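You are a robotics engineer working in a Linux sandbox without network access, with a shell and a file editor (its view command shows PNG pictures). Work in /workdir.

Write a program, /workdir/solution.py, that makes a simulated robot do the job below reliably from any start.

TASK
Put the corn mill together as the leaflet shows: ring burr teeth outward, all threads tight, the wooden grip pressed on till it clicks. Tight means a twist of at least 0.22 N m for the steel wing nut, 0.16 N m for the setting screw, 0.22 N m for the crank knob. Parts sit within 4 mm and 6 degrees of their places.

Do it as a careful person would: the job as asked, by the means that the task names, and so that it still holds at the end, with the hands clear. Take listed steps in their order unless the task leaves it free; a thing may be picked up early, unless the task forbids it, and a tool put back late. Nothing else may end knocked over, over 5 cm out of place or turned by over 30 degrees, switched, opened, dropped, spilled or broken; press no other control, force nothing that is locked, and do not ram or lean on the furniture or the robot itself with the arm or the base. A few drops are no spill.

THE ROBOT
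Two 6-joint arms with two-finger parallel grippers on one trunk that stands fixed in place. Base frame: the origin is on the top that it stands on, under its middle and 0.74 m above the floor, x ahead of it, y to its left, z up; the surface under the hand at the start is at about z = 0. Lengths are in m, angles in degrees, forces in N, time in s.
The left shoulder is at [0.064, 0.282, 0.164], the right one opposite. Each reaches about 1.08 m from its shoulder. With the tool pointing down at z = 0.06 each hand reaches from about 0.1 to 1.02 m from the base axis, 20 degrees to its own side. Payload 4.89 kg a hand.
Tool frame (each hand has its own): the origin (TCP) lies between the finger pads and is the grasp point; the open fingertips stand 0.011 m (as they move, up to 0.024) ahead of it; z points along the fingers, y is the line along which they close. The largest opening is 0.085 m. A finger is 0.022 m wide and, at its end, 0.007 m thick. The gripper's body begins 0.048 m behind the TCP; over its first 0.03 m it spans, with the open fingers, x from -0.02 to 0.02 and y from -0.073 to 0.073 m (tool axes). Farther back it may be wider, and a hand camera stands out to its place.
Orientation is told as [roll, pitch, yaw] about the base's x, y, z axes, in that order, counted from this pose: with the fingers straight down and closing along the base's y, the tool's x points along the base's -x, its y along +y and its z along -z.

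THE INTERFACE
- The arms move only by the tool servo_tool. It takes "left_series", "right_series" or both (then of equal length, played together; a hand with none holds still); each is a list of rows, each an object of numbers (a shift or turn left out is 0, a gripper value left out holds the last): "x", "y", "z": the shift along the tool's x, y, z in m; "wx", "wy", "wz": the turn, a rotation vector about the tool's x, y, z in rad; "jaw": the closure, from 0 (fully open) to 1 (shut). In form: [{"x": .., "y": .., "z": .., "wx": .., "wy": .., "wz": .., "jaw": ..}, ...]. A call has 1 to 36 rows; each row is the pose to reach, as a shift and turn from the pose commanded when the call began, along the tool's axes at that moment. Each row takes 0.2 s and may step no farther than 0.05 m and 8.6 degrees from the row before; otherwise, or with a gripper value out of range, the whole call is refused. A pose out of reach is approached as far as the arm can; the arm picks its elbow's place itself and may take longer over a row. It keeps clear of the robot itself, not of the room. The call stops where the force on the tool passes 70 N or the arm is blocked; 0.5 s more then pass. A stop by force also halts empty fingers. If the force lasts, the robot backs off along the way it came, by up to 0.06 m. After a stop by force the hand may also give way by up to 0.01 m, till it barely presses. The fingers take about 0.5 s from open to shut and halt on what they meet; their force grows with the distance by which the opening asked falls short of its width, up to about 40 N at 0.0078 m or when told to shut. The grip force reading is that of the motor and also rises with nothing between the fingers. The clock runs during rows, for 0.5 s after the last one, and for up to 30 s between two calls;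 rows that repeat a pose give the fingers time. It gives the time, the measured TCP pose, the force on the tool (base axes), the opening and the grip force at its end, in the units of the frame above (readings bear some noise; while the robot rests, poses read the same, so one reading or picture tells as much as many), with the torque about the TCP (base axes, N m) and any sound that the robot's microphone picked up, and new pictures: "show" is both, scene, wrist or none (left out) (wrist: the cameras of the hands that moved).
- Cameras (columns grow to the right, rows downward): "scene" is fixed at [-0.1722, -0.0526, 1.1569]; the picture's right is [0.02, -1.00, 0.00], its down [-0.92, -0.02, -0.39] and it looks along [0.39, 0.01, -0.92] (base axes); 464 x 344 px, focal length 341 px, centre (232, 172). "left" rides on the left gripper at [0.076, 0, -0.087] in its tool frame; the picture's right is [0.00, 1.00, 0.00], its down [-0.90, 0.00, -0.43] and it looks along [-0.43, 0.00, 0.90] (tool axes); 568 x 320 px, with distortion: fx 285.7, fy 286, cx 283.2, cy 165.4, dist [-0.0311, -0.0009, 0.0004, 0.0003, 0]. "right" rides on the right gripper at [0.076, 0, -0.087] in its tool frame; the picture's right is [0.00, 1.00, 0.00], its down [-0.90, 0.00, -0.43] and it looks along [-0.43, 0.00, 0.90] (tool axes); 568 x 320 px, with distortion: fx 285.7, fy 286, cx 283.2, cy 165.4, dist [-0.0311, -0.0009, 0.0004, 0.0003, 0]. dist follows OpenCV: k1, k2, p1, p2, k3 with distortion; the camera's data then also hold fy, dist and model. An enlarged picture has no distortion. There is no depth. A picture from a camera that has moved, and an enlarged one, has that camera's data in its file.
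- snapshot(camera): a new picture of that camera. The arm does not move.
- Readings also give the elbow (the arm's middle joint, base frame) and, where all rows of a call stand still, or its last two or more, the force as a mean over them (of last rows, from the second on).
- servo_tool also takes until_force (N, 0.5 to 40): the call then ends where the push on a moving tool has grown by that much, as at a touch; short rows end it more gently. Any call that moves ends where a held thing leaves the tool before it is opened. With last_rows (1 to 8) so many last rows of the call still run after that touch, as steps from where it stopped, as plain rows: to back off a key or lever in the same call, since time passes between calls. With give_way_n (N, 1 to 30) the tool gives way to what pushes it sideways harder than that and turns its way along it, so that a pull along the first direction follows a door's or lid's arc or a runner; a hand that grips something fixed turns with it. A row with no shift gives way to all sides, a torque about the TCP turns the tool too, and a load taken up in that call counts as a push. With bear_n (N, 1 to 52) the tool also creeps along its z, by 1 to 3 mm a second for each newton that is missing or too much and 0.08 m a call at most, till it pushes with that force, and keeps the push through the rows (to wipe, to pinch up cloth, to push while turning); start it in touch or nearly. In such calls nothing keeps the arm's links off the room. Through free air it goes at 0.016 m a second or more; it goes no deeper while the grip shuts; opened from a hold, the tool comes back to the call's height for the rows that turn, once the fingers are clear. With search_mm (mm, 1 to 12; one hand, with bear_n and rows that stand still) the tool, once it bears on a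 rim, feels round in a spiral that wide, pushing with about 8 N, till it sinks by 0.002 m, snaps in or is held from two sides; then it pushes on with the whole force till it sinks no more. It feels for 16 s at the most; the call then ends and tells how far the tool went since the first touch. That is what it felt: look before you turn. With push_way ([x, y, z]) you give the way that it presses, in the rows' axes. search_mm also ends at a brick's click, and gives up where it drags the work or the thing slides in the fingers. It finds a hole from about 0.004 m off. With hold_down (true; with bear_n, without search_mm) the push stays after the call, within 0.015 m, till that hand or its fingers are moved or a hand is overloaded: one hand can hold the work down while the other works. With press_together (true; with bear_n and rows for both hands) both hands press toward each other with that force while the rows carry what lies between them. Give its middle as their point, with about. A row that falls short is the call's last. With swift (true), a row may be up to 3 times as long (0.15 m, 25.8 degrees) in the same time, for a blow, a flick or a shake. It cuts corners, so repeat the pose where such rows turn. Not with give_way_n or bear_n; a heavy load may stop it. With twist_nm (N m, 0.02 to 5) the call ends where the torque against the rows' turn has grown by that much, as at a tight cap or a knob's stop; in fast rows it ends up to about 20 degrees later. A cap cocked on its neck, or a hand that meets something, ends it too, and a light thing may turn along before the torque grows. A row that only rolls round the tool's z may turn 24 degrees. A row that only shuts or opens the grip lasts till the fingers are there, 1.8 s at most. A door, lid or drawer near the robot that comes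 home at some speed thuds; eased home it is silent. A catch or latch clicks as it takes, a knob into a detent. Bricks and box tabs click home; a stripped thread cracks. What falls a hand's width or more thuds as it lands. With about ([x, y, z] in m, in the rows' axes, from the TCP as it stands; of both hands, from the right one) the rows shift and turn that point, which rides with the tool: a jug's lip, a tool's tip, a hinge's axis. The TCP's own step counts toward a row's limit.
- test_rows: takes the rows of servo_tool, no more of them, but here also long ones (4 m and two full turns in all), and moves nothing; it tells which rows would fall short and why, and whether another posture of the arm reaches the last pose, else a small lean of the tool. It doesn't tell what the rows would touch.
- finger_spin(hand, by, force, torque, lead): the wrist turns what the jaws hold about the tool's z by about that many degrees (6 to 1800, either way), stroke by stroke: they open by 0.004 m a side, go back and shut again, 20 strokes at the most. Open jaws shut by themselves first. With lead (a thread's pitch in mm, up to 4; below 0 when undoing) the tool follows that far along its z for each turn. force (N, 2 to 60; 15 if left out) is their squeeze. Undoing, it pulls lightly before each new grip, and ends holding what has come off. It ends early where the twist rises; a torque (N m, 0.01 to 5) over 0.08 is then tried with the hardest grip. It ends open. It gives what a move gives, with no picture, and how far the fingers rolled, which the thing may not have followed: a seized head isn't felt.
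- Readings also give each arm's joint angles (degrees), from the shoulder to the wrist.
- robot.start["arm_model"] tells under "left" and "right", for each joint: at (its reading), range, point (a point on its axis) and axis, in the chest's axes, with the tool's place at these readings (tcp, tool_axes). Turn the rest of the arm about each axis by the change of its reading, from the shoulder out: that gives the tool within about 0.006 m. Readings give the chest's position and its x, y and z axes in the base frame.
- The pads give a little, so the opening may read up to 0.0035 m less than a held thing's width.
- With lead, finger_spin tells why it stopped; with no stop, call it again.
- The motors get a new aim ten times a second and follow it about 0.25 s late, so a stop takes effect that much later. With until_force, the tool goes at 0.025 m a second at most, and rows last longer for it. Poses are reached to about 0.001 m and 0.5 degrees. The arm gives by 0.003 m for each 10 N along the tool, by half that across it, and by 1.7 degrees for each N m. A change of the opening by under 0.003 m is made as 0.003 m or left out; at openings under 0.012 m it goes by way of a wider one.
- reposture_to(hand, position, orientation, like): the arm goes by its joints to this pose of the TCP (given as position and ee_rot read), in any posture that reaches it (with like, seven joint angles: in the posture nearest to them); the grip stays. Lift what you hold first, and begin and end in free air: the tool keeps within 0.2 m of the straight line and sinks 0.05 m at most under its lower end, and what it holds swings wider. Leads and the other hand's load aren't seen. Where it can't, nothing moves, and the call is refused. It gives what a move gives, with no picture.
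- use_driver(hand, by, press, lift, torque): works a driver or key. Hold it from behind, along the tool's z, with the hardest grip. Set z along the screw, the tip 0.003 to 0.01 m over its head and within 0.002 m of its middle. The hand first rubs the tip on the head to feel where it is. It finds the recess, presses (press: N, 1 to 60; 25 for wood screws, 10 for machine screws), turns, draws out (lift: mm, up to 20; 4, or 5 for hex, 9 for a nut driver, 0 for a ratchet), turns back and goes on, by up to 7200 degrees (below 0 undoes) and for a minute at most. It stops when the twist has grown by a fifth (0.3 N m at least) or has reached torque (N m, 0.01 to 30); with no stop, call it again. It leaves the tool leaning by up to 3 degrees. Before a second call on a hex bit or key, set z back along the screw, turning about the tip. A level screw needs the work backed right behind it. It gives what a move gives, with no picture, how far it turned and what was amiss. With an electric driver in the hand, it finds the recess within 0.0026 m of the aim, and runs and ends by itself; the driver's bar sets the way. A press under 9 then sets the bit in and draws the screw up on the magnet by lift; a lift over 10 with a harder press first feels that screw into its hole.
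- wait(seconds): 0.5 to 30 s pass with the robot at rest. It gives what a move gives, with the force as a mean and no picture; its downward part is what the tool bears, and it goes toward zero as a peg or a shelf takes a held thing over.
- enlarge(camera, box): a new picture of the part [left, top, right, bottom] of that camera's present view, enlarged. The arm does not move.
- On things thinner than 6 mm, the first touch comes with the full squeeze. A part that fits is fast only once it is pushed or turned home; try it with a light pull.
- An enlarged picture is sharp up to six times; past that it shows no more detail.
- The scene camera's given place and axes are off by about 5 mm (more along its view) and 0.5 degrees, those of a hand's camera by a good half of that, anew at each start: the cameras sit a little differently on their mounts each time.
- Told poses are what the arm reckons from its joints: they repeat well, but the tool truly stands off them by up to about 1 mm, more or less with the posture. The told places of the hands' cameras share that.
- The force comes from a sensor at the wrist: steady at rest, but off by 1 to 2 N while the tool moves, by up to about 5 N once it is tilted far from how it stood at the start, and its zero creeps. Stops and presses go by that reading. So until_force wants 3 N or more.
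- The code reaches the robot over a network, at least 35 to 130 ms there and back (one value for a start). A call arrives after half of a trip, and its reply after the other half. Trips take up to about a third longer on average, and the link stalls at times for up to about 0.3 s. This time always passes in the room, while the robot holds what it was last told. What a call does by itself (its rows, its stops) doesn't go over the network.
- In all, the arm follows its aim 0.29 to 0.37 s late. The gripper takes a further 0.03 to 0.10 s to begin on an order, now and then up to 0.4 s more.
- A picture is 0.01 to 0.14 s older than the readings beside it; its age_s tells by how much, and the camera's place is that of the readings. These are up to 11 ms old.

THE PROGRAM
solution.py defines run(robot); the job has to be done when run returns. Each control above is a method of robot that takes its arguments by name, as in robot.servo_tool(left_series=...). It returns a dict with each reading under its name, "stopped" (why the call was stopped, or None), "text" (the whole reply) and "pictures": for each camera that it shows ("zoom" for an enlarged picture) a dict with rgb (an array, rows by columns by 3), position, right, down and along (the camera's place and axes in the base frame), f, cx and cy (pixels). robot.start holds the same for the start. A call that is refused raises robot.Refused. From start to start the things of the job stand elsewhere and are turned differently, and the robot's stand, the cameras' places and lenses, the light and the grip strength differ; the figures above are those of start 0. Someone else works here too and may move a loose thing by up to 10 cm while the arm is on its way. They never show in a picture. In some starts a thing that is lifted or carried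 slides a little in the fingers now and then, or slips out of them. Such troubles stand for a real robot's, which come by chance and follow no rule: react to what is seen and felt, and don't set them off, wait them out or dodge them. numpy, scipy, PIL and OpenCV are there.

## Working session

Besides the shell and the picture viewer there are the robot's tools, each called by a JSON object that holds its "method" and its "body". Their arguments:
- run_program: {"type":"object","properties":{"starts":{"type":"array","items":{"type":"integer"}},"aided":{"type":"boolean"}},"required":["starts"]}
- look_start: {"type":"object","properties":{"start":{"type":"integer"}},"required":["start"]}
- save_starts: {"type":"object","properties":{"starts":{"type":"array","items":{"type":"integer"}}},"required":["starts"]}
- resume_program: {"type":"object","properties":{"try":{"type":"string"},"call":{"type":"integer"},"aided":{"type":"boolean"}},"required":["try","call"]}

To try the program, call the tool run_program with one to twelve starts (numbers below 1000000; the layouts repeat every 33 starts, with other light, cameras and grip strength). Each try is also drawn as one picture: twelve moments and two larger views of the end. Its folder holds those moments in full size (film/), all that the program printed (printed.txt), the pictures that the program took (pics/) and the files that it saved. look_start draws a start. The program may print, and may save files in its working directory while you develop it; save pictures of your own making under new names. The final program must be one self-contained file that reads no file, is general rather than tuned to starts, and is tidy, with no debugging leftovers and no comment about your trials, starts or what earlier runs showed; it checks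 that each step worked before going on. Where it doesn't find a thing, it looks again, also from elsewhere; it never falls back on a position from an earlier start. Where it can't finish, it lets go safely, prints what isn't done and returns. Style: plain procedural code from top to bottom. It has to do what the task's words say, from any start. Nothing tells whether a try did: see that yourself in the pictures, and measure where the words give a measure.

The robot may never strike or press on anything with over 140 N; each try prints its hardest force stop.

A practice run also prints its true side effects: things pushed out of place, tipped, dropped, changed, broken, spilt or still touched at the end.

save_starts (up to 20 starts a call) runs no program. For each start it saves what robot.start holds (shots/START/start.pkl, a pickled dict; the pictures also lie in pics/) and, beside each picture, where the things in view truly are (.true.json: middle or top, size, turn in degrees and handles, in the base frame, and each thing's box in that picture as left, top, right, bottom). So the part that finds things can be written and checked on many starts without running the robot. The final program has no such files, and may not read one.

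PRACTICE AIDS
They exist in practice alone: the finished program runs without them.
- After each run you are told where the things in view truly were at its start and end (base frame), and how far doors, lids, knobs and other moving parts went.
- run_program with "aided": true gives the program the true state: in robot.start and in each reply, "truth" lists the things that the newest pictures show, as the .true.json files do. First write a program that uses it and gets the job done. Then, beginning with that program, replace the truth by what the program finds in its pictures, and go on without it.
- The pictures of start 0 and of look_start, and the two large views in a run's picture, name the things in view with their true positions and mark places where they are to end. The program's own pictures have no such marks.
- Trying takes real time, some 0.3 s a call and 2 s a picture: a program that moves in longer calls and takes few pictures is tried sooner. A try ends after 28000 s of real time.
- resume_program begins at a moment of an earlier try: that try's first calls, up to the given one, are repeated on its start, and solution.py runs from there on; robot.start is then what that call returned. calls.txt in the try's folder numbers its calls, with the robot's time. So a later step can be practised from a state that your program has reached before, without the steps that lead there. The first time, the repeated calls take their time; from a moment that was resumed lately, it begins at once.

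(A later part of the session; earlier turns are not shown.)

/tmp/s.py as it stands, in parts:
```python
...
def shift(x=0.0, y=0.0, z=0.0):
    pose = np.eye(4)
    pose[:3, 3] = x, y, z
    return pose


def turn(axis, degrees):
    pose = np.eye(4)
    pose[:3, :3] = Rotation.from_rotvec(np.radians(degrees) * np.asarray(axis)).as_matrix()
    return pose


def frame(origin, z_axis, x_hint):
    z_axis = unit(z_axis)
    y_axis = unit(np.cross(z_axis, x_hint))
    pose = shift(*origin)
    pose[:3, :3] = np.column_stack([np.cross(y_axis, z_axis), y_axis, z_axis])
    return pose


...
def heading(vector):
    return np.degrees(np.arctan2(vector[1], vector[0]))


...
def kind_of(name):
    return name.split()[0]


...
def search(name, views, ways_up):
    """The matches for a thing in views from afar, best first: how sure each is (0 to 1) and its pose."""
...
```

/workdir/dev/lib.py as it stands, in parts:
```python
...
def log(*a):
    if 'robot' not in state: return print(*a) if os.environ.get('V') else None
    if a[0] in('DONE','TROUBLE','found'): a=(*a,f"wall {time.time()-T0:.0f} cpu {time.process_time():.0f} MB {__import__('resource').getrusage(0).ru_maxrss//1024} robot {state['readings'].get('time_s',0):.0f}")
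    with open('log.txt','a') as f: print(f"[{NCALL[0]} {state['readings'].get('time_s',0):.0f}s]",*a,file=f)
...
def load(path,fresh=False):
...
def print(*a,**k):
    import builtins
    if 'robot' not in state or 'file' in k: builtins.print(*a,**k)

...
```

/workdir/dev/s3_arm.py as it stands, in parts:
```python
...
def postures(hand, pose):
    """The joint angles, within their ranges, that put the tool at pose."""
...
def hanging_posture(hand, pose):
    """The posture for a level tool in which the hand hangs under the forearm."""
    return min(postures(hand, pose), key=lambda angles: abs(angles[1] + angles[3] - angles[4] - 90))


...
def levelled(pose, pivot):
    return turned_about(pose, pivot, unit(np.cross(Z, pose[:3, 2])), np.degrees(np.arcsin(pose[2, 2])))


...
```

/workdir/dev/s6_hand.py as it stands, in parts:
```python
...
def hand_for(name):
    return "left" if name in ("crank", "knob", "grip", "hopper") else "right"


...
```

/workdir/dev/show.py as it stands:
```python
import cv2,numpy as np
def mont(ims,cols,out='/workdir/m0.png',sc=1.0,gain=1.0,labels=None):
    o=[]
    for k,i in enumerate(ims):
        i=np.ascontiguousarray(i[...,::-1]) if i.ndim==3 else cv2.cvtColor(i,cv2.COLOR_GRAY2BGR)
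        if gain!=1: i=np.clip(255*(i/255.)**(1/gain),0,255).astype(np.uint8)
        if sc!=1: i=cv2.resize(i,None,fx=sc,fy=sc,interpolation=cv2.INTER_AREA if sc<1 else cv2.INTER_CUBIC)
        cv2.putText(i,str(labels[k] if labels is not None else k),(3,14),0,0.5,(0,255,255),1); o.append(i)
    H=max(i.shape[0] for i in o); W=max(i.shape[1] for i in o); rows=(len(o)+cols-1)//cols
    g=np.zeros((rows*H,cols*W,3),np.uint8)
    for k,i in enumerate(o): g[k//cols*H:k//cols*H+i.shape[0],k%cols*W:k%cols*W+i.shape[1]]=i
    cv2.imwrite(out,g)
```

View /workdir/runs/042_start28/film.png

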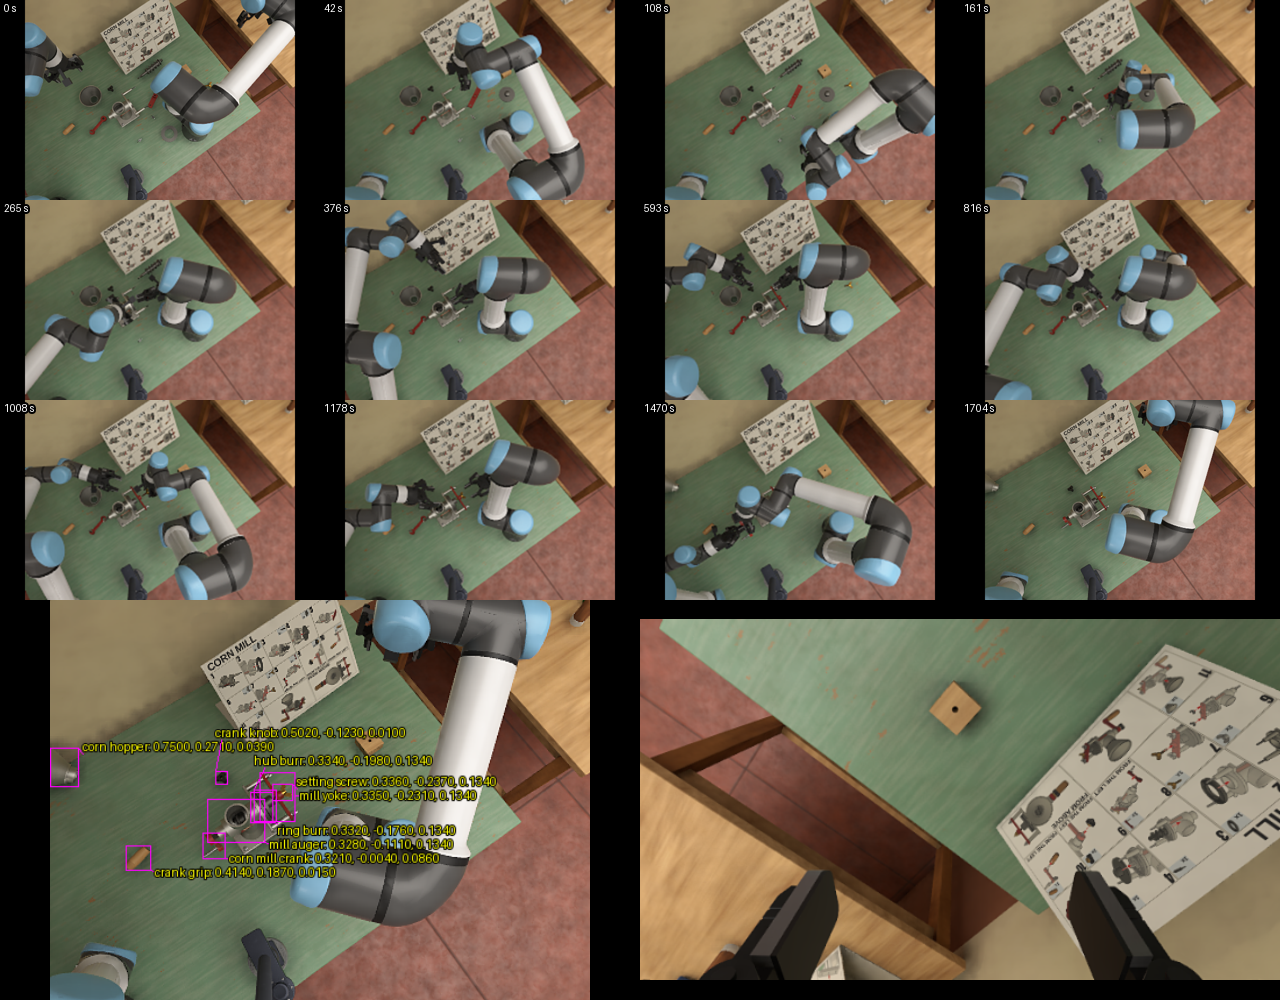

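```bash
cd /workdir; sed -n 583,590p runs/042_start28/calls.txt | cut -c1-600; cd dev; cat > t.py <<'E'
from lib import *
for run,ids in (('042_start28',(576,582,588,593,650,656,662,700)),('042_start61',(556,558,564,570,575))):
    L,_,_=load(run)
    for v in L:
        if ids[0]-2<=v['id']<=ids[-1] and (run=='042_start61' or any(abs(v['id']-i)<=1 for i in ids)): print(v['id'],v['hand'],v['joints']['left'], v['fingers'][0][1][:3,3], v['fingers'][0][1][:3,2])
E
python t.py; awk -F'[][ ]' '$2>=535 && $2<=600' ../runs/042_start61/log.txt | cut -c1-220 | grep -v anchor | head -50
```

```text
583 1271.3 s servo_tool
584 1274.4 s servo_tool
585 1275.9 s servo_tool
586 1278.5 s servo_tool
587 1278.6 s enlarge
588 1278.8 s enlarge
589 1296.2 s servo_tool
590 1300.5 s servo_tool
575 left [  0.   18.2   0.  129.9  58.6  11.7  91.4] [0.3517 0.049  0.1348] [-0.2028 -0.9792 -0.0017]
576 right [  0.   18.2   0.  129.9  58.6  11.7  91.4] [0.3517 0.049  0.1348] [-0.2028 -0.9792 -0.0017]
581 left [  5.   18.9   0.  128.3  59.4   5.8  93.5] [0.3554 0.0183 0.1358] [-0.1875 -0.9823 -0.0035]
582 right [  5.   18.9   0.  128.3  59.4   5.8  93.5] [0.3554 0.0183 0.1358] [-0.1875 -0.9823 -0.0035]
587 left [  4.5  28.2   0.  121.   34.1   6.9  80.6] [0.3626 0.021  0.1235] [-0.1854 -0.9814  0.0504]
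588 right [  4.5  28.2   0.  121.   34.1   6.9  80.6] [0.3626 0.021  0.1235] [-0.1854 -0.9814  0.0504]
592 left [-15.7  10.8   0.  141.   72.8  16.2  10.4] [0.3685 0.126  0.1249] [-0.0034 -0.9985 -0.054 ]
593 right [-15.7  10.8   0.  141.   72.8  16.2  10.4] [0.3685 0.126  0.1249] [-0.0034 -0.9985 -0.054 ]
649 left [  0.1  11.6   0.  148.1  71.6  -3.4  44.4] [0.2981 0.0439 0.1133] [ 0.0567 -0.9984  0.0024]
650 right [  0.1  11.6   0.  148.1  71.6  -3.4  44.4] [0.2981 0.0439 0.1133] [ 0.0567 -0.9984  0.0024]
655 left [  7.4  13.7   0.  143.9  65.6 -10.1  40.8] [0.2991 0.0137 0.1134] [ 0.0483 -0.9988 -0.0059]
656 right [  7.4  13.7   0.  143.9  65.6 -10.1  40.8] [0.2991 0.0137 0.1134] [ 0.0483 -0.9988 -0.0059]
661 left [  7.3  14.1   0.  144.7  68.9 -10.7  39.1] [0.3004 0.0143 0.1107] [ 0.0593 -0.9982 -0.    ]
662 right [  7.3  14.1   0.  144.7  68.9 -10.7  39.1] [0.3004 0.0143 0.1107] [ 0.0593 -0.9982 -0.    ]
699 left [  4.6  16.9   0.  143.3  72.6  -7.6   2.7] [0.3219 0.024  0.1035] [ 0.0523 -0.9986  0.0052]
700 right [  4.6  16.9   0.  143.3  72.6  -7.6   2.7] [0.3219 0.024  0.1035] [ 0.0523 -0.9986  0.0052]
557 left [  0.   18.1   0.  130.   57.9  11.4  88.6] [0.3507 0.0486 0.135 ] [-0.1994 -0.9799 -0.    ]
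558 right [  0.   18.1   0.  130.   57.9  11.4  88.6] [0.3507 0.0486 0.135 ] [-0.1994 -0.9799 -0.    ]
563 left [  5.1  19.7   0.  127.5  55.8   5.9  88.3] [0.3533 0.0174 0.1353] [-0.1908 -0.9816  0.0017]
564 right [  5.1  19.7   0.  127.5  55.8   5.9  88.3] [0.3533 0.0174 0.1353] [-0.1908 -0.9816  0.0017]
569 left [  4.6  25.5   0.  122.4  42.6   7.7  84. ] [0.3627 0.0207 0.128 ] [-0.2089 -0.9773  0.0362]
570 right [  4.6  25.5   0.  122.4  42.6   7.7  84. ] [0.3627 0.0207 0.128 ] [-0.2089 -0.9773  0.0362]
574 left [-16.1   9.    0.  141.3  73.1  16.5  12.3] [0.3689 0.1281 0.1302] [-0.0017 -0.998  -0.0628]
575 right [-16.1   9.    0.  141.3  73.1  16.5  12.3] [0.3689 0.1281 0.1302] [-0.0017 -0.998  -0.0628]
[537 1214s] set down hopper [0.5596 0.2399 0.0009] 0.0009 [ 0.4 -0.7 -1.4]
[542 1225s] close crank (-0.45 1.12 0.04 | 0.11 -0.24 0.04) 0.93 [ 31.9   4.9   0.  132.  148.3  81.4 -35.6]
[549 1237s] closed crank left 0.0159 0.016 (0.09 0.17 0.28 | -0.14 -0.42 -0.12) [ 0.6 -0.5 -0.2] tool [ 0.09 -0.24 -0.97]
[558 1259s]    truth crank [  -0.2  -45.5 -220.7] -176.0 90
[558 1259s] load crank (0.05 -0.48 0.86 | 0.07 -0.33 -0.39) 0.82 at (-1.04 1.11 -191.12 | 125.81 128.67 -0.79)
[564 1266s] see auger (-0.52 0.41 -89.92 | 0.13 0.01 0.27) 0.76
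[564 1266s]    truth auger [ -1.2   0.5 -62.2] -173.0 90
[564 1266s]    truth crank [  -0.3  -46.5 -189.6] -176.0 90
[564 1266s] load crank (-0.34 0.74 -0.78 | -0.20 0.38 0.45) 0.83 at (0.43 -0.11 -158.76 | -127.10 -126.97 -0.56)
[565 1271s] push (-0.06 -0.05 -1.80 | -0.18 -0.14 -89.99) [-1.9  2.1  4.2]
[565 1271s] lower 90.25776914649518 [np.float64(-39.24250832456312)]
[566 1271s]   call 566 servo_tool {'until_force': 20} ['the left forearm leant on something, up to 16 N']
[570 1278s] see crank (-0.94 0.46 -126.31 | 136.89 113.37 0.11) 0.31
[570 1278s]    truth crank [ -47.1    4.9 -155.7] 5.0 90
[570 1278s] see crank (-0.78 0.46 -126.01 | 136.71 115.98 -2.33) 0.31
[570 1278s]    truth crank [ -47.1    4.9 -155.7] 5.0 90
[575 1302s] see crank (-0.17 1.25 -125.11 | 171.36 48.35 -8.10) 0.39
[575 1302s]    truth crank [ -47.1    3.9 -155.6] 7.0 90
[575 1302s] see crank (-0.62 0.37 -125.78 | -172.93 -49.59 2.10) 0.41
[575 1302s]    truth crank [ -47.1    3.9 -155.6] 7.0 90
[575 1302s] TROUBLE the crank does not sit in its place wall 1315 cpu 111 MB 322 robot 1302
[578 1320s] see crank (-0.17 0.97 -125.28 | 172.24 49.53 -7.35) 0.4
[578 1320s]    truth crank [ -47.1    3.9 -155.6] 7.0 90
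[578 1320s] see crank (-0.42 0.39 -125.90 | -172.67 -49.95 2.54) 0.4
[578 1320s]    truth crank [ -47.1    3.9 -155.6] 7.0 90
[585 1354s] candidate crank 0.25 [ 0.3412 -0.2021  0.0291]
[593 1373s] made out crank 0.01 [ 0.3733 -0.1746 -0.0003] up 1 7 alt (-0.0, 156)
[593 1373s]    truth crank [0.319, -0.016, 0.088] 7.0 90
```

```bash
cd /workdir; awk -F'[][ ]' '$2>=322 && $2<=400' runs/042_start30/log.txt | cut -c1-200 | grep -v anchor | head -70; echo; awk -F'[][ ]' '$2>=575 && $2<=660' runs/042_start63/log.txt | cut -c1-200 | grep -v anchor | head -70
```

```text
[324 727s]    truth nut [  2.1  61.6 121. ] 177.0 90
[324 727s] load nut 2 (-0.10 -1.67 0.58 | -1.50 0.41 1.70) 0.62 at (1.74 61.95 113.38 | -1.45 -1.08 91.79)
[330 734s]    truth nut [ 0.2 61.3 88.9] 177.0 90
[330 734s] load nut 2 (0.41 0.28 -0.12 | 0.97 -0.39 -0.88) 0.65 at (-0.44 62.19 80.88 | 0.15 -1.02 88.93)
[331 737s] push (-0.13 0.23 7.08 | -0.40 -0.78 89.54) [-2.9  0.1  2.2]
[335 742s] see nut 2 (-0.97 61.91 64.95 | -0.16 -1.15 88.63) 0.68
[335 742s]    truth nut [ 0.2 61.2 72.9] 177.0 90
[335 742s] turning nut 2 2 0
[343 759s]     twists [0.06 0.06 0.06] [-1.6 -2.7 -3. ]
[344 760s] uneven 0.4 [-0.3  1.5  0.4]
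[345 764s] stroke 0.0144 [ 0.4 -7.6 -1. ] [ 0.5  -0.02 -0.44]
[347 770s] uneven 1.2 [-0.9 -0.4  1.2]
[348 773s] stroke 0.0139 [ 0.  -7.5 -3.3] [ 0.27  0.01 -0.32]
[350 779s] uneven -0.0 [-0.4 -2.5  0. ]
[351 779s]   call 351 servo_tool {'twist_nm': 0.33} ['force 39 [[-0.7, -0.3, 1.9], [-7.1, 4.4, 38.4]] [[0.2035, -0.0361, 0.2448], [0.2874, -0.0513, 0.135]] [0.0852, 0.0137]']
[351 783s] stroke 0.0137 [-7.1  4.4 38.4] [ 1.27 -0.12 -0.25]
[353 789s] uneven -0.1 [ 0.1  0.4 -0.1]
[354 792s] stroke 0.0137 [  0.4 -11.1   0.2] [ 0.46 -0.04 -0.65]
[356 798s] uneven 10.0 [ 0.1 -2.3 12. ]
[357 802s] stroke 0.0137 [  2.2  -7.4 -10.1] [ 0.02 -0.03 -0.33]
[359 808s] uneven -10.0 [ -1.6  -1.1 -14. ]
[360 812s] stroke 0.0137 [-8.7 -5.1 23.1] [ 1.02 -0.08 -0.05]
[362 818s] uneven -0.1 [ 0.1  0.5 -0.1]
[363 821s] stroke 0.0137 [-2.4 -6.4 -3. ] [ 0.35 -0.06 -0.23]
[365 827s] uneven -0.0 [ 0.  -0.8  0. ]
[366 827s]   call 366 servo_tool {'twist_nm': 0.33} ['force 44 [[1.1, -0.1, 1.8], [9.9, -11.6, -41.4]] [[0.2037, -0.0361, 0.2448], [0.2875, -0.0513, 0.1358]] [0.0852, 0.0149]']
[366 831s] stroke 0.0149 [  9.9 -11.6 -41.4] [-1.28 -0.05 -0.89]
[368 836s]   call 368 servo_tool {} ['force 42 [[-0.5, -0.4, 1.6], [-7.0, 3.0, 41.0]] [[0.2035, -0.0361, 0.2448], [0.2825, -0.053, 0.1347]] [0.0852, 0.0132]']
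[368 837s] uneven 10.0 [-5.4  5.3 43.8]
[369 837s]   call 369 servo_tool {'twist_nm': 0.33} ['stopped in row 2 (right hand): the force on the tool passed its limit at 88 N (the readings are from after the stop); the commanded pose is now th
[370 838s]   call 370 servo_tool {} ['stopped in row 1 (right hand): the force on the tool passed its limit at 106 N (the readings are from after the stop); the commanded pose is now the measured one'
[371 839s]   call 371 wait {'seconds': 0.5} ['force 45 [[1.6, -0.3, 1.0], [2.6, 5.6, -44.5]] [[0.2038, -0.0361, 0.2446], [0.2822, -0.0545, 0.1354]] [0.0852, 0.0127]']
[371 840s] TROUBLE the fingers are jammed on the thread wall 806 cpu 54 MB 323 robot 840
[378 854s] see nut 2 (0.18 61.38 60.10 | -1.33 -0.12 90.71) 0.62
[378 854s]    truth nut [ 0.2 61.5 68.9] 177.0 90
[380 854s] see nut 2 (-0.74 62.01 59.80 | -1.30 -2.31 89.77) 0.61
[380 854s]    truth nut [ 0.2 61.5 68.9] 177.0 90
[380 854s] turning nut 2 2 0
[388 876s]     twists [-0.    0.01 -0.  ] [-2.2 -3.2 -2.7]
[389 877s] uneven -0.0 [-0.9  2.4  0. ]
[390 881s] stroke 0.0137 [-7.3 -7.7 -2.8] [ 0.16 -0.06 -0.09]
[392 887s] uneven -2.2 [-0.1  1.  -2.2]
[393 890s] stroke 0.0132 [-10.6  -1.4 -14.9] [0.08 0.02 0.18]
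[395 896s] uneven -0.0 [-0.8 -4.4  0. ]
[396 900s] stroke 0.0132 [-10.3  -3.5  -4.1] [ 0.21 -0.03  0.08]
[398 906s] uneven -0.1 [-2.  -1.  -0.1]
[399 909s] stroke 0.0139 [-5.8 -7.2 -2.5] [ 0.17 -0.09 -0.23]

[580 1232s]    truth nut [-0.9 61.  89.8] 176.0 90
[580 1232s] load nut 2 (0.31 -0.11 -0.55 | -0.56 -0.38 1.00) 0.58 at (0.41 61.54 80.06 | 0.32 -1.08 -89.14)
[581 1235s] push (0.28 -0.58 6.71 | 0.66 -0.64 -89.55) [ 2.  -1.2  0.4]
[585 1239s] see nut 2 (-0.41 61.78 64.58 | 1.66 -0.73 -92.02) 0.66
[585 1239s]    truth nut [-0.9 60.  73.7] 177.0 90
[585 1239s] turning nut 2 1 0
[593 1255s]     twists [-0.03 -0.02 -0.03] [ 1.1 -0.2  1.6]
[594 1257s] uneven -9.2 [ 6.6 11.5 -9.4]
[595 1260s] stroke 0.0139 [5.6 0.1 1.7] [-0.3   0.03  0.03]
[597 1266s] uneven 0.5 [ 1.8 -1.9  0.5]
[598 1269s] stroke 0.0139 [10.3 -0.2  1.5] [-0.25  0.02 -0.03]
[600 1275s] uneven -0.0 [0.  4.7 0. ]
[601 1279s] stroke 0.0139 [ 6.7 -3.7  1.5] [-0.27  0.01  0.1 ]
[603 1283s]   call 603 servo_tool {} ['force 56 [[2.8, -0.2, -1.6], [16.5, -9.8, -52.9]] [[0.3727, -0.0347, 0.2505], [0.2864, -0.0509, 0.1353]] [0.0852, 0.0139]']
[603 1285s] uneven -10.0 [ 15.4  -9.6 -54.2]
[604 1285s]   call 604 servo_tool {'twist_nm': 0.33} ['stopped in row 1 (right hand): the force on the tool passed its limit at 95 N (the readings are from after the stop); the commanded pose is now t
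[605 1285s]   call 605 servo_tool {} ['stopped in row 1 (right hand): the force on the tool passed its limit at 100 N (the readings are from after the stop); the commanded pose is now the measured one
[606 1286s]   call 606 wait {'seconds': 0.5} ['stopped (right hand): the force on the tool passed its limit at 77 N (the readings are from after the stop); the commanded pose is now the measured one']
[608 1290s]     twists [-0.03 -0.04 -0.04] [ 4.4 -3.2  5. ]
[608 1290s] twist -87 -0.01 0.0128
[610 1290s]   call 610 wait {'seconds': 0.5} ['stopped (right hand): the force on the tool passed its limit at 116 N (the readings are from after the stop); the commanded pose is now the measured one'
[610 1291s] TROUBLE the fingers are jammed on the thread wall 1221 cpu 118 MB 323 robot 1291
[618 1308s] see nut 2 (0.67 61.65 62.95 | 0.17 -0.51 -116.81) 0.64
[618 1308s]    truth nut [-0.9 60.1 72.7] -3.0 90
[620 1308s] see nut 2 (0.64 61.19 63.00 | -1.29 -0.80 -115.77) 0.62
[620 1308s]    truth nut [-0.9 60.1 72.7] -3.0 90
[620 1308s] turning nut 2 1 0
[629 1331s]     twists [-0.01 -0.   -0.01] [ 1.4 -0.2  1.4]
[630 1332s] uneven -1.6 [-3.6  0.4  0. ]
[631 1336s] stroke 0.0139 [ 3.2 -7.4  1.6] [-0.27  0.02  0.01]
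[633 1340s]   call 633 servo_tool {} ['force 34 [[3.0, 0.1, -2.5], [9.6, -0.5, -32.2]] [[0.3734, -0.0363, 0.2502], [0.2873, -0.0511, 0.1355]] [0.0852, 0.0148]']
[633 1341s] uneven -10.0 [  8.4  -0.4 -33.4]
[634 1341s]   call 634 servo_tool {'twist_nm': 0.33} ['stopped in row 1 (right hand): the force on the tool passed its limit at 89 N (the readings are from after the stop); the commanded pose is now t
[638 1346s]     twists [-0.01 -0.01 -0.02] [  3.  -11.4   1.4]
[638 1346s] twist -86 -0.0 0.0139
[642 1350s]     twists [-0.05 -0.01 -0.02] [  3.6 -18.    6.3]
[642 1350s] twist -83 -0.02 0.0139
[646 1354s]     twists [-0.04 -0.06 -0.01] [-1.4 -6.4  1.4]
[646 1354s] twist -80 -0.03 0.0139
[647 1358s] stroke 0.0139 [-2.9 -3.7  1.6] [-0.25 -0.01  0.24]
[649 1363s] uneven 0.3 [-0.1  0.6  0.3]
[650 1367s] stroke 0.0139 [ 3.6 -3.5  1.4] [-0.33  0.05  0.17]
[652 1373s] uneven 0.0 [-2.2 -0.8  0. ]
[653 1376s] stroke 0.0139 [ 1.8 -7.5  1.4] [-0.32  0.    0.06]
[655 1383s] uneven -3.9 [ 0.8  0.3 -3.9]
[656 1387s] stroke 0.0139 [ 3.6 -5.6 -2.2] [-0.51  0.02  0.11]
[658 1393s] uneven -0.2 [-0.6 -3.3 -0.2]
[659 1397s] stroke 0.0139 [ 3.8 -5.8  0.8] [-0.27  0.02  0.13]
```

```bash
cd /workdir/dev; cat > t.py <<'E'
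from lib import *
import re
rows=[]
for d in sorted(glob.glob('/workdir/runs/03[78]_start*')+glob.glob('/workdir/runs/04[02]_start*')):
    if not os.path.exists(d+'/views2.pkl'): continue
    with open(d+'/views2.pkl','rb') as f:
        for i in range(18): v=pickle.load(f)
    M=v['things'].get('mill')
    if M is None: continue
    cur=None
    for l in open(d+'/log.txt'):
        m=re.search(r'turning (nut \d|screw|knob) (\S+) (\S+)',l)
        if m:
            n=m[1]; h=hand_for(n); hold=THREADS[kind_of(n)][1]
            seat={'nut 1':SEATS['nut 1']['pose'],'nut 2':SEATS['nut 2']['pose'],'screw':shift(z=.0694),'knob':shift(z=-.1384)@turn(X,180)}[n]
            S=M@seat; up=frame(S[:3,3],S[:3,2],Z)@turn(Z,-heading(hold['pose'][:3,0]))
            P=levelled(up@hold['pose'],S[:3,3]); q=hanging_posture(h,P)[5] if postures(h,P) else np.nan
            cur=dict(run=d[-11:],n=n,slant=m[2],mid=m[3],q=q,F=[],op=[],tr=''); rows.append(cur)
        elif cur is not None:
            m=re.search(r'stroke (\S+) \[(.*?)\]',l)
            if m: cur['F'].append(np.array(m[2].split(),float)); cur['op'].append(float(m[1]))
            if 'TROUBLE' in l: cur['tr']=l.split('TROUBLE')[1][:30]; cur=None
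            elif 'DONE' in l: cur=None
rows.sort(key=lambda r:abs(r['q']) if r['q']==r['q'] else 99)
for r in rows:
    if r['F'] and (abs(r['q'])<9 or float(r['slant'])>0 or r['tr'] or r['q']!=r['q']):
        F=np.array(r['F']); print(r['run'],r['n'],'q5',round(r['q'],1),'sl',r['slant'],r['mid'],'n',len(F),'Fx',np.abs(F[:,0]).max().round(),'Fy',np.abs(F[:,1]).max().round(),'Fz',np.abs(F[:,2]).max().round(),'op',round(min(r['op'])*1e3),round(max(r['op'])*1e3),r['tr'])
E
python t.py
```

```text
038_start35 nut 1 q5 0.7 sl 3 0 n 12 Fx 4.0 Fy 9.0 Fz 3.0 op 13 15 
038_start43 screw q5 -0.7 sl 2 0 n 12 Fx 6.0 Fy 8.0 Fz 12.0 op 15 17 
038_start49 nut 1 q5 0.7 sl 3 0 n 12 Fx 10.0 Fy 6.0 Fz 5.0 op 13 15 
042_start30 nut 1 q5 -0.8 sl 2 0 n 13 Fx 4.0 Fy 10.0 Fz 3.0 op 13 15 
042_start63 screw q5 0.9 sl 2 0 n 13 Fx 14.0 Fy 8.0 Fz 5.0 op 14 17 
038_start49 nut 2 q5 1.1 sl 2 0 n 12 Fx 8.0 Fy 11.0 Fz 8.0 op 13 15 
040_start71 nut 1 q5 1.1 sl 2 0 n 13 Fx 12.0 Fy 14.0 Fz 4.0 op 13 15 
038_start35 nut 2 q5 1.2 sl 2 0 n 12 Fx 2.0 Fy 7.0 Fz 2.0 op 13 15 
042_start63 nut 1 q5 -1.2 sl 2 0 n 12 Fx 6.0 Fy 6.0 Fz 5.0 op 13 15 
042_start30 nut 2 q5 -1.3 sl 2 0 n 8 Fx 10.0 Fy 12.0 Fz 41.0 op 14 15  the fingers are jammed on the
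042_start30 nut 2 q5 -1.3 sl 2 0 n 4 Fx 11.0 Fy 8.0 Fz 15.0 op 13 14 
042_start30 screw q5 1.4 sl 2 0 n 12 Fx 2.0 Fy 9.0 Fz 4.0 op 15 17 
040_start71 nut 2 q5 1.8 sl 1 0 n 12 Fx 14.0 Fy 23.0 Fz 19.0 op 13 15 
042_start63 nut 2 q5 -2.0 sl 1 0 n 3 Fx 10.0 Fy 4.0 Fz 2.0 op 14 14  the fingers are jammed on the
042_start63 nut 2 q5 -2.0 sl 1 0 n 9 Fx 4.0 Fy 8.0 Fz 2.0 op 14 15 
038_start37 screw q5 -2.3 sl 1 0 n 13 Fx 2.0 Fy 9.0 Fz 2.0 op 16 17 
038_start43 nut 1 q5 -2.6 sl 1 0 n 13 Fx 3.0 Fy 8.0 Fz 3.0 op 13 15 
038_start49 screw q5 2.9 sl 0 0 n 12 Fx 8.0 Fy 6.0 Fz 9.0 op 14 17 
042_start53 nut 1 q5 3.0 sl 0 0 n 13 Fx 6.0 Fy 3.0 Fz 2.0 op 13 15 
038_start35 screw q5 3.3 sl 0 0 n 13 Fx 4.0 Fy 10.0 Fz 3.0 op 16 17 
038_start37 nut 1 q5 -3.8 sl 0 0 n 13 Fx 2.0 Fy 7.0 Fz 2.0 op 13 15 
042_start56 knob q5 -3.8 sl 0 0 n 19 Fx 4.0 Fy 9.0 Fz 3.0 op 32 33 
040_start71 screw q5 3.9 sl 0 0 n 13 Fx 8.0 Fy 9.0 Fz 2.0 op 15 17 
038_start43 nut 2 q5 -4.2 sl 0 0 n 12 Fx 4.0 Fy 8.0 Fz 8.0 op 13 15 
042_start53 nut 2 q5 5.0 sl 0 0 n 12 Fx 3.0 Fy 6.0 Fz 3.0 op 13 15 
038_start33 screw q5 -5.1 sl 0 0 n 12 Fx 9.0 Fy 9.0 Fz 7.0 op 14 17 
040_start66 screw q5 -5.2 sl 18 0 n 12 Fx 8.0 Fy 22.0 Fz 8.0 op 4 17 
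040_start84 nut 1 q5 -5.5 sl 0 0 n 12 Fx 2.0 Fy 4.0 Fz 4.0 op 13 15 
038_start48 nut 1 q5 5.5 sl 0 0 n 12 Fx 4.0 Fy 10.0 Fz 6.0 op 13 15 
040_start81 nut 1 q5 5.8 sl 0 0 n 13 Fx 7.0 Fy 8.0 Fz 2.0 op 13 15 
038_start37 nut 2 q5 -5.9 sl 0 0 n 12 Fx 2.0 Fy 8.0 Fz 1.0 op 14 15 
038_start33 nut 1 q5 -6.0 sl 0 0 n 13 Fx 8.0 Fy 8.0 Fz 3.0 op 13 15 
040_start83 nut 1 q5 6.0 sl 0 0 n 12 Fx 4.0 Fy 8.0 Fz 1.0 op 13 15 
040_start66 nut 1 q5 -6.0 sl 18 0 n 12 Fx 24.0 Fy 29.0 Fz 5.0 op 6 14 
042_start53 screw q5 6.4 sl 0 0 n 13 Fx 4.0 Fy 1.0 Fz 2.0 op 16 17 
042_start64 nut 1 q5 7.6 sl 0 0 n 12 Fx 7.0 Fy 6.0 Fz 4.0 op 13 15 
040_start69 screw q5 -7.9 sl 0 0 n 13 Fx 3.0 Fy 12.0 Fz 1.0 op 14 17 
040_start84 nut 2 q5 -8.3 sl 0 0 n 12 Fx 1.0 Fy 4.0 Fz 1.0 op 14 15 
040_start69 nut 1 q5 -8.3 sl 0 0 n 15 Fx 3.0 Fy 6.0 Fz 1.0 op 13 15 
038_start48 nut 2 q5 8.7 sl 0 0 n 12 Fx 3.0 Fy 9.0 Fz 5.0 op 13 15 
038_start33 nut 2 q5 -9.0 sl 0 0 n 12 Fx 4.0 Fy 8.0 Fz 2.0 op 13 15 
040_start66 nut 2 q5 -9.0 sl 18 0 n 13 Fx 6.0 Fy 26.0 Fz 3.0 op 6 14 
040_start83 nut 2 q5 10.3 sl 3 0 n 12 Fx 6.0 Fy 9.0 Fz 2.0 op 13 15 
040_start67 nut 1 q5 13.0 sl 26 0 n 12 Fx 18.0 Fy 30.0 Fz 6.0 op 0 6 
040_start67 knob q5 17.3 sl 26 0 n 19 Fx 13.0 Fy 23.0 Fz 16.0 op 22 34 
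040_start67 screw q5 17.8 sl 26 0 n 13 Fx 12.0 Fy 31.0 Fz 10.0 op 0 16 
040_start67 nut 2 q5 19.9 sl 26 0 n 5 Fx 10.0 Fy 32.0 Fz 6.0 op 0 5  the fingers are jammed on the
040_start67 nut 2 q5 19.9 sl 26 0 n 1 Fx 3.0 Fy 16.0 Fz 5.0 op 14 14  the fingers are jammed on the
040_start67 nut 2 q5 19.9 sl 26 0 n 7 Fx 13.0 Fy 21.0 Fz 6.0 op 6 14 
040_start45 nut 2 q5 26.9 sl 1 68 n 13 Fx 1.0 Fy 8.0 Fz 8.0 op 13 15 
040_start81 knob q5 38.5 sl 9 -50 n 18 Fx 8.0 Fy 4.0 Fz 5.0 op 34 34 
038_start48 knob q5 38.5 sl 9 -50 n 18 Fx 5.0 Fy 7.0 Fz 4.0 op 34 34 
040_start66 knob q5 41.5 sl 18 0 n 19 Fx 9.0 Fy 23.0 Fz 6.0 op 30 34 
038_start49 knob q5 43.0 sl 6 -50 n 18 Fx 4.0 Fy 4.0 Fz 3.0 op 33 33 
042_start56 nut 2 q5 43.7 sl 2 68 n 13 Fx 5.0 Fy 5.0 Fz 4.0 op 13 15 
040_start74 nut 2 q5 47.2 sl 2 68 n 12 Fx 3.0 Fy 12.0 Fz 12.0 op 13 15 
042_start61 nut 2 q5 56.4 sl 18 0 n 12 Fx 8.0 Fy 15.0 Fz 13.0 op 6 14 
042_start28 nut 2 q5 56.5 sl 18 0 n 12 Fx 10.0 Fy 23.0 Fz 6.0 op 6 14 
040_start79 nut 2 q5 nan sl 9 68 n 12 Fx 4.0 Fy 7.0 Fz 10.0 op 14 15 
042_start25 nut 2 q5 nan sl 6 68 n 13 Fx 3.0 Fy 5.0 Fz 6.0 op 13 15 
042_start29 nut 2 q5 nan sl 15 68 n 12 Fx 4.0 Fy 21.0 Fz 12.0 op 6 15 
042_start58 nut 2 q5 nan sl 6 68 n 13 Fx 3.0 Fy 7.0 Fz 2.0 op 13 15 
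042_start62 nut 2 q5 nan sl 15 68 n 12 Fx 5.0 Fy 26.0 Fz 7.0 op 6 15 
```

```bash
cd /workdir; for r in 28 61 29 62; do echo == $r; awk '/turning nut 2/{f=1} f&&/DONE/{exit} f' runs/042_start$r/log.txt | grep -E "stroke|twist |uneven" | cut -c1-90 | awk '{ $1=""; $2=""; print}' | sed 's/  */ /g' | grep -v uneven | cut -c1-40 | paste -sd'|' ; done; cd dev; sed -n 1,108p s1_shapes.py
```

```text
== 28
 stroke 0.0144 [ 7. -13.5 -4.3] [1.19 0.| stroke 0.0137 [ 7.5 -12.3 -5.6] [1.3 0.| stroke 0.0137 [ 8.6 -9.9 -4.6] [1.16 0.| stroke 0.0137 [ 9.3 -10.5 -5.6] [1.32 0| stroke 0.0137 [ 9.7 -10. -5.4] [1.22 0.| stroke 0.0131 [ 9. -10.3 -5. ] [1.23 0.| stroke 0.0131 [ 9. -10.5 -5.2] [1.22 0.| stroke 0.0131 [ 9.2 -8.9 -6.5] [1.24 0.| stroke 0.0131 [ 9.9 -8.9 -5.8] [1.24 0.| stroke 0.0055 [ 10. -22.8 -3.6] [0.96 0| stroke 0.0055 [ 7.3 -22.8 -5.7] [1. 0.2| stroke 0.0055 [ 7.6 -22. -5.7] [1.03 0.| twist -23 0.13 0.0068| twist -20 0.25 0.0072| twist -17 0.3 0.0072| twist -14 0.35 0.0068
== 61
 stroke 0.0143 [ 4.9 -1.1 10.6] [-1.21 -| stroke 0.0135 [ 5.2 -0.6 10.5] [-1.23 -| stroke 0.0135 [ 4.8 -1.2 10.2] [-1.19 -| stroke 0.0135 [ 5.1 -0.7 10.5] [-1.12 -| stroke 0.0135 [ 4.8 -1.4 10.4] [-1.16 -| stroke 0.0132 [ 4.9 -0.7 10.5] [-1.19 -| stroke 0.0132 [ 5.2 -1.1 10.1] [-1.19 -| stroke 0.0132 [ 4.8 -1. 10.4] [-1.24 -0| stroke 0.0057 [ 8. -14.6 11.6] [-1.4 -0| stroke 0.0057 [ 4.9 -12.2 12.7] [-1.43 | stroke 0.0057 [ 4.9 -12.1 11.4] [-1.4 -| stroke 0.0057 [ 4.7 -12.2 11.1] [-1.3 -| twist -5 0.16 0.0067| twist -2 0.25 0.0076| twist 1 0.42 0.0081
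== 29
 stroke 0.0153 [-2.5 -8.3 4.3] [-0.26 -0| stroke 0.0148 [-3.4 -8.6 3.5] [-0.16 -0| stroke 0.0144 [-2.8 -7.8 3.6] [-0.22 -0| stroke 0.0144 [-2.5 -8.4 3.9] [-0.21 -0| stroke 0.0144 [-1.9 -8.4 3.6] [-0.2 -0.| stroke 0.014 [-3.2 -8.6 3.8] [-0.21 -0.| stroke 0.014 [-3.2 -7.8 3.9] [-0.22 -0.| stroke 0.014 [-1.5 -8.3 3.7] [-0.32 -0.| stroke 0.0064 [ -3.1 -20.9 -9.7] [-0.62| stroke 0.0064 [ -3.5 -21.3 -11.1] [-0.6| stroke 0.0064 [ -3.5 -16.2 -11.1] [-0.6| stroke 0.0069 [ -3.2 -16.6 -11.7] [-0.6| twist 9 0.15 0.0116| twist 12 0.26 0.012| twist 15 0.26 0.0125| twist 18 0.26 0.0127| twist 21 0.28 0.0132| twist 24 0.26 0.0132| twist 27 0.33 0.0136
== 62
 stroke 0.0148 [ 0.5 -11. -1. ] [ 0.4 -0| stroke 0.0144 [ 0.6 -13.3 2.1] [ 0.52 -| stroke 0.0144 [ 1.6 -12.5 1.2] [ 0.46 -| stroke 0.014 [ 1.8 -13.2 3. ] [ 0.4 -0.| stroke 0.014 [ 1.7 -11.7 2.7] [ 0.39 -0| stroke 0.014 [ 2.5 -12.6 2.8] [ 0.38 -0| stroke 0.0104 [ 4.3 -18.7 2.9] [ 0.39 -| stroke 0.0136 [ 5. -9.6 -1.1] [ 0.37 -0| stroke 0.0064 [ -0.8 -26.2 -0.7] [ 0.13| stroke 0.0064 [ 3.2 -22.1 -2. ] [ 0.22 | stroke 0.0064 [ 0.7 -18.9 -7.3] [ 0.18 | stroke 0.0068 [ 0.4 -18.7 -7. ] [ 0.22 | twist -8 -0.02 0.0112| twist -5 -0.02 0.0112| twist -2 0.04 0.0112| twist 17 0.16 0.0064| twist 20 0.19 0.0064| twist 23 0.1 0.0064| twist 29 0.14 0.0064| twist 32 0.03 0.0064| twist 35 0.15 0.0068| twist 38 0.42 0.0076
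# ---------------------------------------------------------------- shapes

def tube(z0, z1, r0, r1=None, bore=0.0, bore1=None, pose=np.eye(4), rims=(1, 1)):
    """A piece of a cone or cylinder about z; rims says at which ends an edge shows."""
    r1 = r0 if r1 is None else r1
    bore1 = bore if bore1 is None else bore1
    reach = max(r0, r1) * MM
    return {"z": np.array([z0, z1]) * MM, "r": np.array([r0, r1]) * MM,
            "bore": np.array([bore, bore1]) * MM, "pose": pose, "rims": rims,
            "corners": reach * np.array([[1, 1], [-1, 1], [-1, -1], [1, -1]])}


def prism(corners, z0, z1, pose=np.eye(4), hollow=False):
    """A convex outline (anticlockwise) drawn along z; a hollow one has edges but hides nothing."""
    return {"z": np.array([z0, z1]) * MM, "corners": np.array(corners) * MM, "pose": pose,
            "hollow": hollow}


def box(x0, x1, y0, y1, z0, z1, pose=np.eye(4), hollow=False):
    return prism([(x1, y1), (x0, y1), (x0, y0), (x1, y0)], z0, z1, pose, hollow)


def wings(scale, half_thickness):
    outline = scale * np.array([(7, 3), (12.5, 4.3), (20, 12), (19, 18), (15, 20), (11, 19.5), (5, 10)])
    return [prism(outline, -half_thickness, half_thickness, turn(Z, side) @ turn(X, 90))
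            for side in (0, 180)]


# The mill's frame lies in the face of its flange, z along the axis toward the burr end, x up.
# A part's frame lies in the face that goes on first, z pointing away from the mill.
AXIS_HEIGHT = 135 * MM
STUDS = (shift(y=-62 * MM), shift(y=62 * MM))
THROAT = shift(z=-56.6 * MM) @ turn(Y, 90)
CRANK_PIN = shift(x=-95 * MM)
SHAPES = {
    "mill": [tube(0, 9.4, 25.3, bore=22.3), tube(-7, 0, 49.8), tube(-99.7, -7, 27, rims=(1, 0)),
             tube(-122.6, -99.7, 16.7, bore=9, rims=(1, 0)),
             tube(0, 52.1, 30, bore=25.7, pose=THROAT, rims=(0, 1)),
             box(-10, 10, -72, 72, -6.7, -0.3), box(-133.2, -125.2, -53.7, 53.7, -104.3, 13),
             tube(-103, -28, 16, pose=shift(z=-45 * MM) @ turn(Y, 90), rims=(0, 0)),
             *[tube(0, 50.4, 7.9, 6.9, pose=stud) for stud in STUDS],
             *[tube(50.4, 76, 2.7, pose=stud, rims=(0, 1)) for stud in STUDS]],
    "ring": [tube(0, 9, 45.9, bore=26.8)],
    "auger": [tube(-65.6, -49, 3.8, rims=(1, 0)), box(-5.2, 5.2, -5.2, 5.2, -47, -35.7),
              tube(-35.7, 0, 8, rims=(1, 0)), tube(0, 5, 18, 20), tube(5, 96.6, 13, rims=(0, 0)),
              tube(96.6, 100, 20), box(-6.8, 6.8, -6.8, 6.8, 100, 121)],
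    "hub": [tube(0, 7.2, 45.9), tube(7.2, 27.1, 14.9)],
    "yoke": [box(-14, 14, -73.8, 73.8, 0, 7.5), tube(7.5, 18.8, 11, bore=5.5),
             *[tube(7.49, 7.5, 3.65, pose=stud, rims=(0, 1)) for stud in STUDS]],
    "nut": [tube(0, 8.7, 7.2, 6.85, bore=3.25), *wings(0.86, 1.6)],
    "screw": [tube(-28, 0, 3.4, rims=(1, 0)), tube(0, 3, 8.45, rims=(1, 0)),
              tube(3, 12.1, 8.45, 5.8, rims=(0, 1)), *wings(1.0, 1.8)],
    "crank": [tube(0, 13.7, 16), box(-5.5, 5.5, -5.5, 5.5, 13.7, 13.7, hollow=True),
              box(-95, 0, -7.5, 7.5, 2, 10), tube(0, 13.5, 14, pose=CRANK_PIN),
              tube(13.5, 58, 4.9, pose=CRANK_PIN)],
    "knob": [tube(0, 6, 8.9, bore=4.1), tube(6.1, 19.7, 10.5, rims=(0, 1)),
             tube(7, 20.2, 9.8, rims=(0, 0)), tube(20.19, 20.2, 4.1, rims=(0, 1)),
             *[tube(6, 19.9, 6.7, pose=turn(Z, lobe) @ shift(x=12.6 * MM)) for lobe in (0, 120, 240)]],
    "grip": [tube(0, 25, 12.5, 14.5, bore=5.5, rims=(1, 0)), tube(25, 48, 14.5, rims=(0, 0)),
             tube(48, 66, 14.5, 13.6, rims=(0, 0)), tube(66, 71.1, 13.6, 8.5, rims=(0, 1))],
    "hopper": [tube(0, 15, 22.4, bore=20, rims=(1, 0)), tube(15, 18, 24, bore=20, rims=(0, 1)),
               tube(18, 77.7, 26, 60, bore=24, bore1=56.2, rims=(0, 0)), tube(77.7, 90, 60, bore=56.2)],
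    "block": [box(-30, 30, -30, 30, 0, 36), tube(35.99, 36, 4.9, rims=(0, 1))],
    "leaflet": [prism([(-96, 0), (96, 0), (42, 265)], -210, 210, turn(X, 90))],
}


def shape_of(name):
    return SHAPES[kind_of(name)]


def kind_of(name):
    return name.split()[0]


def fingertip(opening):
    """How far (m) the fingertips stand ahead of the TCP at this opening (m)."""
    return (np.sqrt(57.15 ** 2 - (opening / MM / 2 - 4.9) ** 2) - 43) * 0.95 * MM + 11 * MM


def finger_shape(opening):
    inner, tip = opening / MM / 2, fingertip(opening) / MM
    pad = [(inner, tip), (inner, tip - 40), (inner + 24, tip - 40), (inner + 7, tip)]
    across = turn(Z, 90) @ turn(X, 90)
    return [solid for side in (0, 180) for solid in (
        prism(pad, -11, 11, turn(Z, side) @ across),
        box(-20, 20, inner, inner + 31, -78, tip - 38, turn(Z, side)))]


def distance_to(points, shape, pose):
    """Roughly how far points lie outside a shape (below 0: inside)."""
    nearest = np.full(points.shape[:-1], np.inf)
    for solid in shape:
        local, z = apply(inverse(pose @ solid["pose"]), points), solid["z"]
        if "r" in solid:
            radius = length(local[..., :2])
            aside = radius - np.interp(local[..., 2], z, solid["r"])
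            if solid["bore"].any():
                aside = np.maximum(aside, np.interp(local[..., 2], z, solid["bore"]) - radius)
        else:
            normals = unit(np.roll(solid["corners"], -1, axis=0) - solid["corners"])[:, ::-1] * [1, -1]
            aside = (local[..., :2] @ normals.T - (normals * solid["corners"]).sum(1)).max(-1)
        beyond = np.maximum(z[0] - local[..., 2], local[..., 2] - z[1])
        nearest = np.minimum(nearest, np.hypot(aside.clip(0), beyond.clip(0))
                             + np.maximum(aside, beyond).clip(max=0))
    return nearest
```

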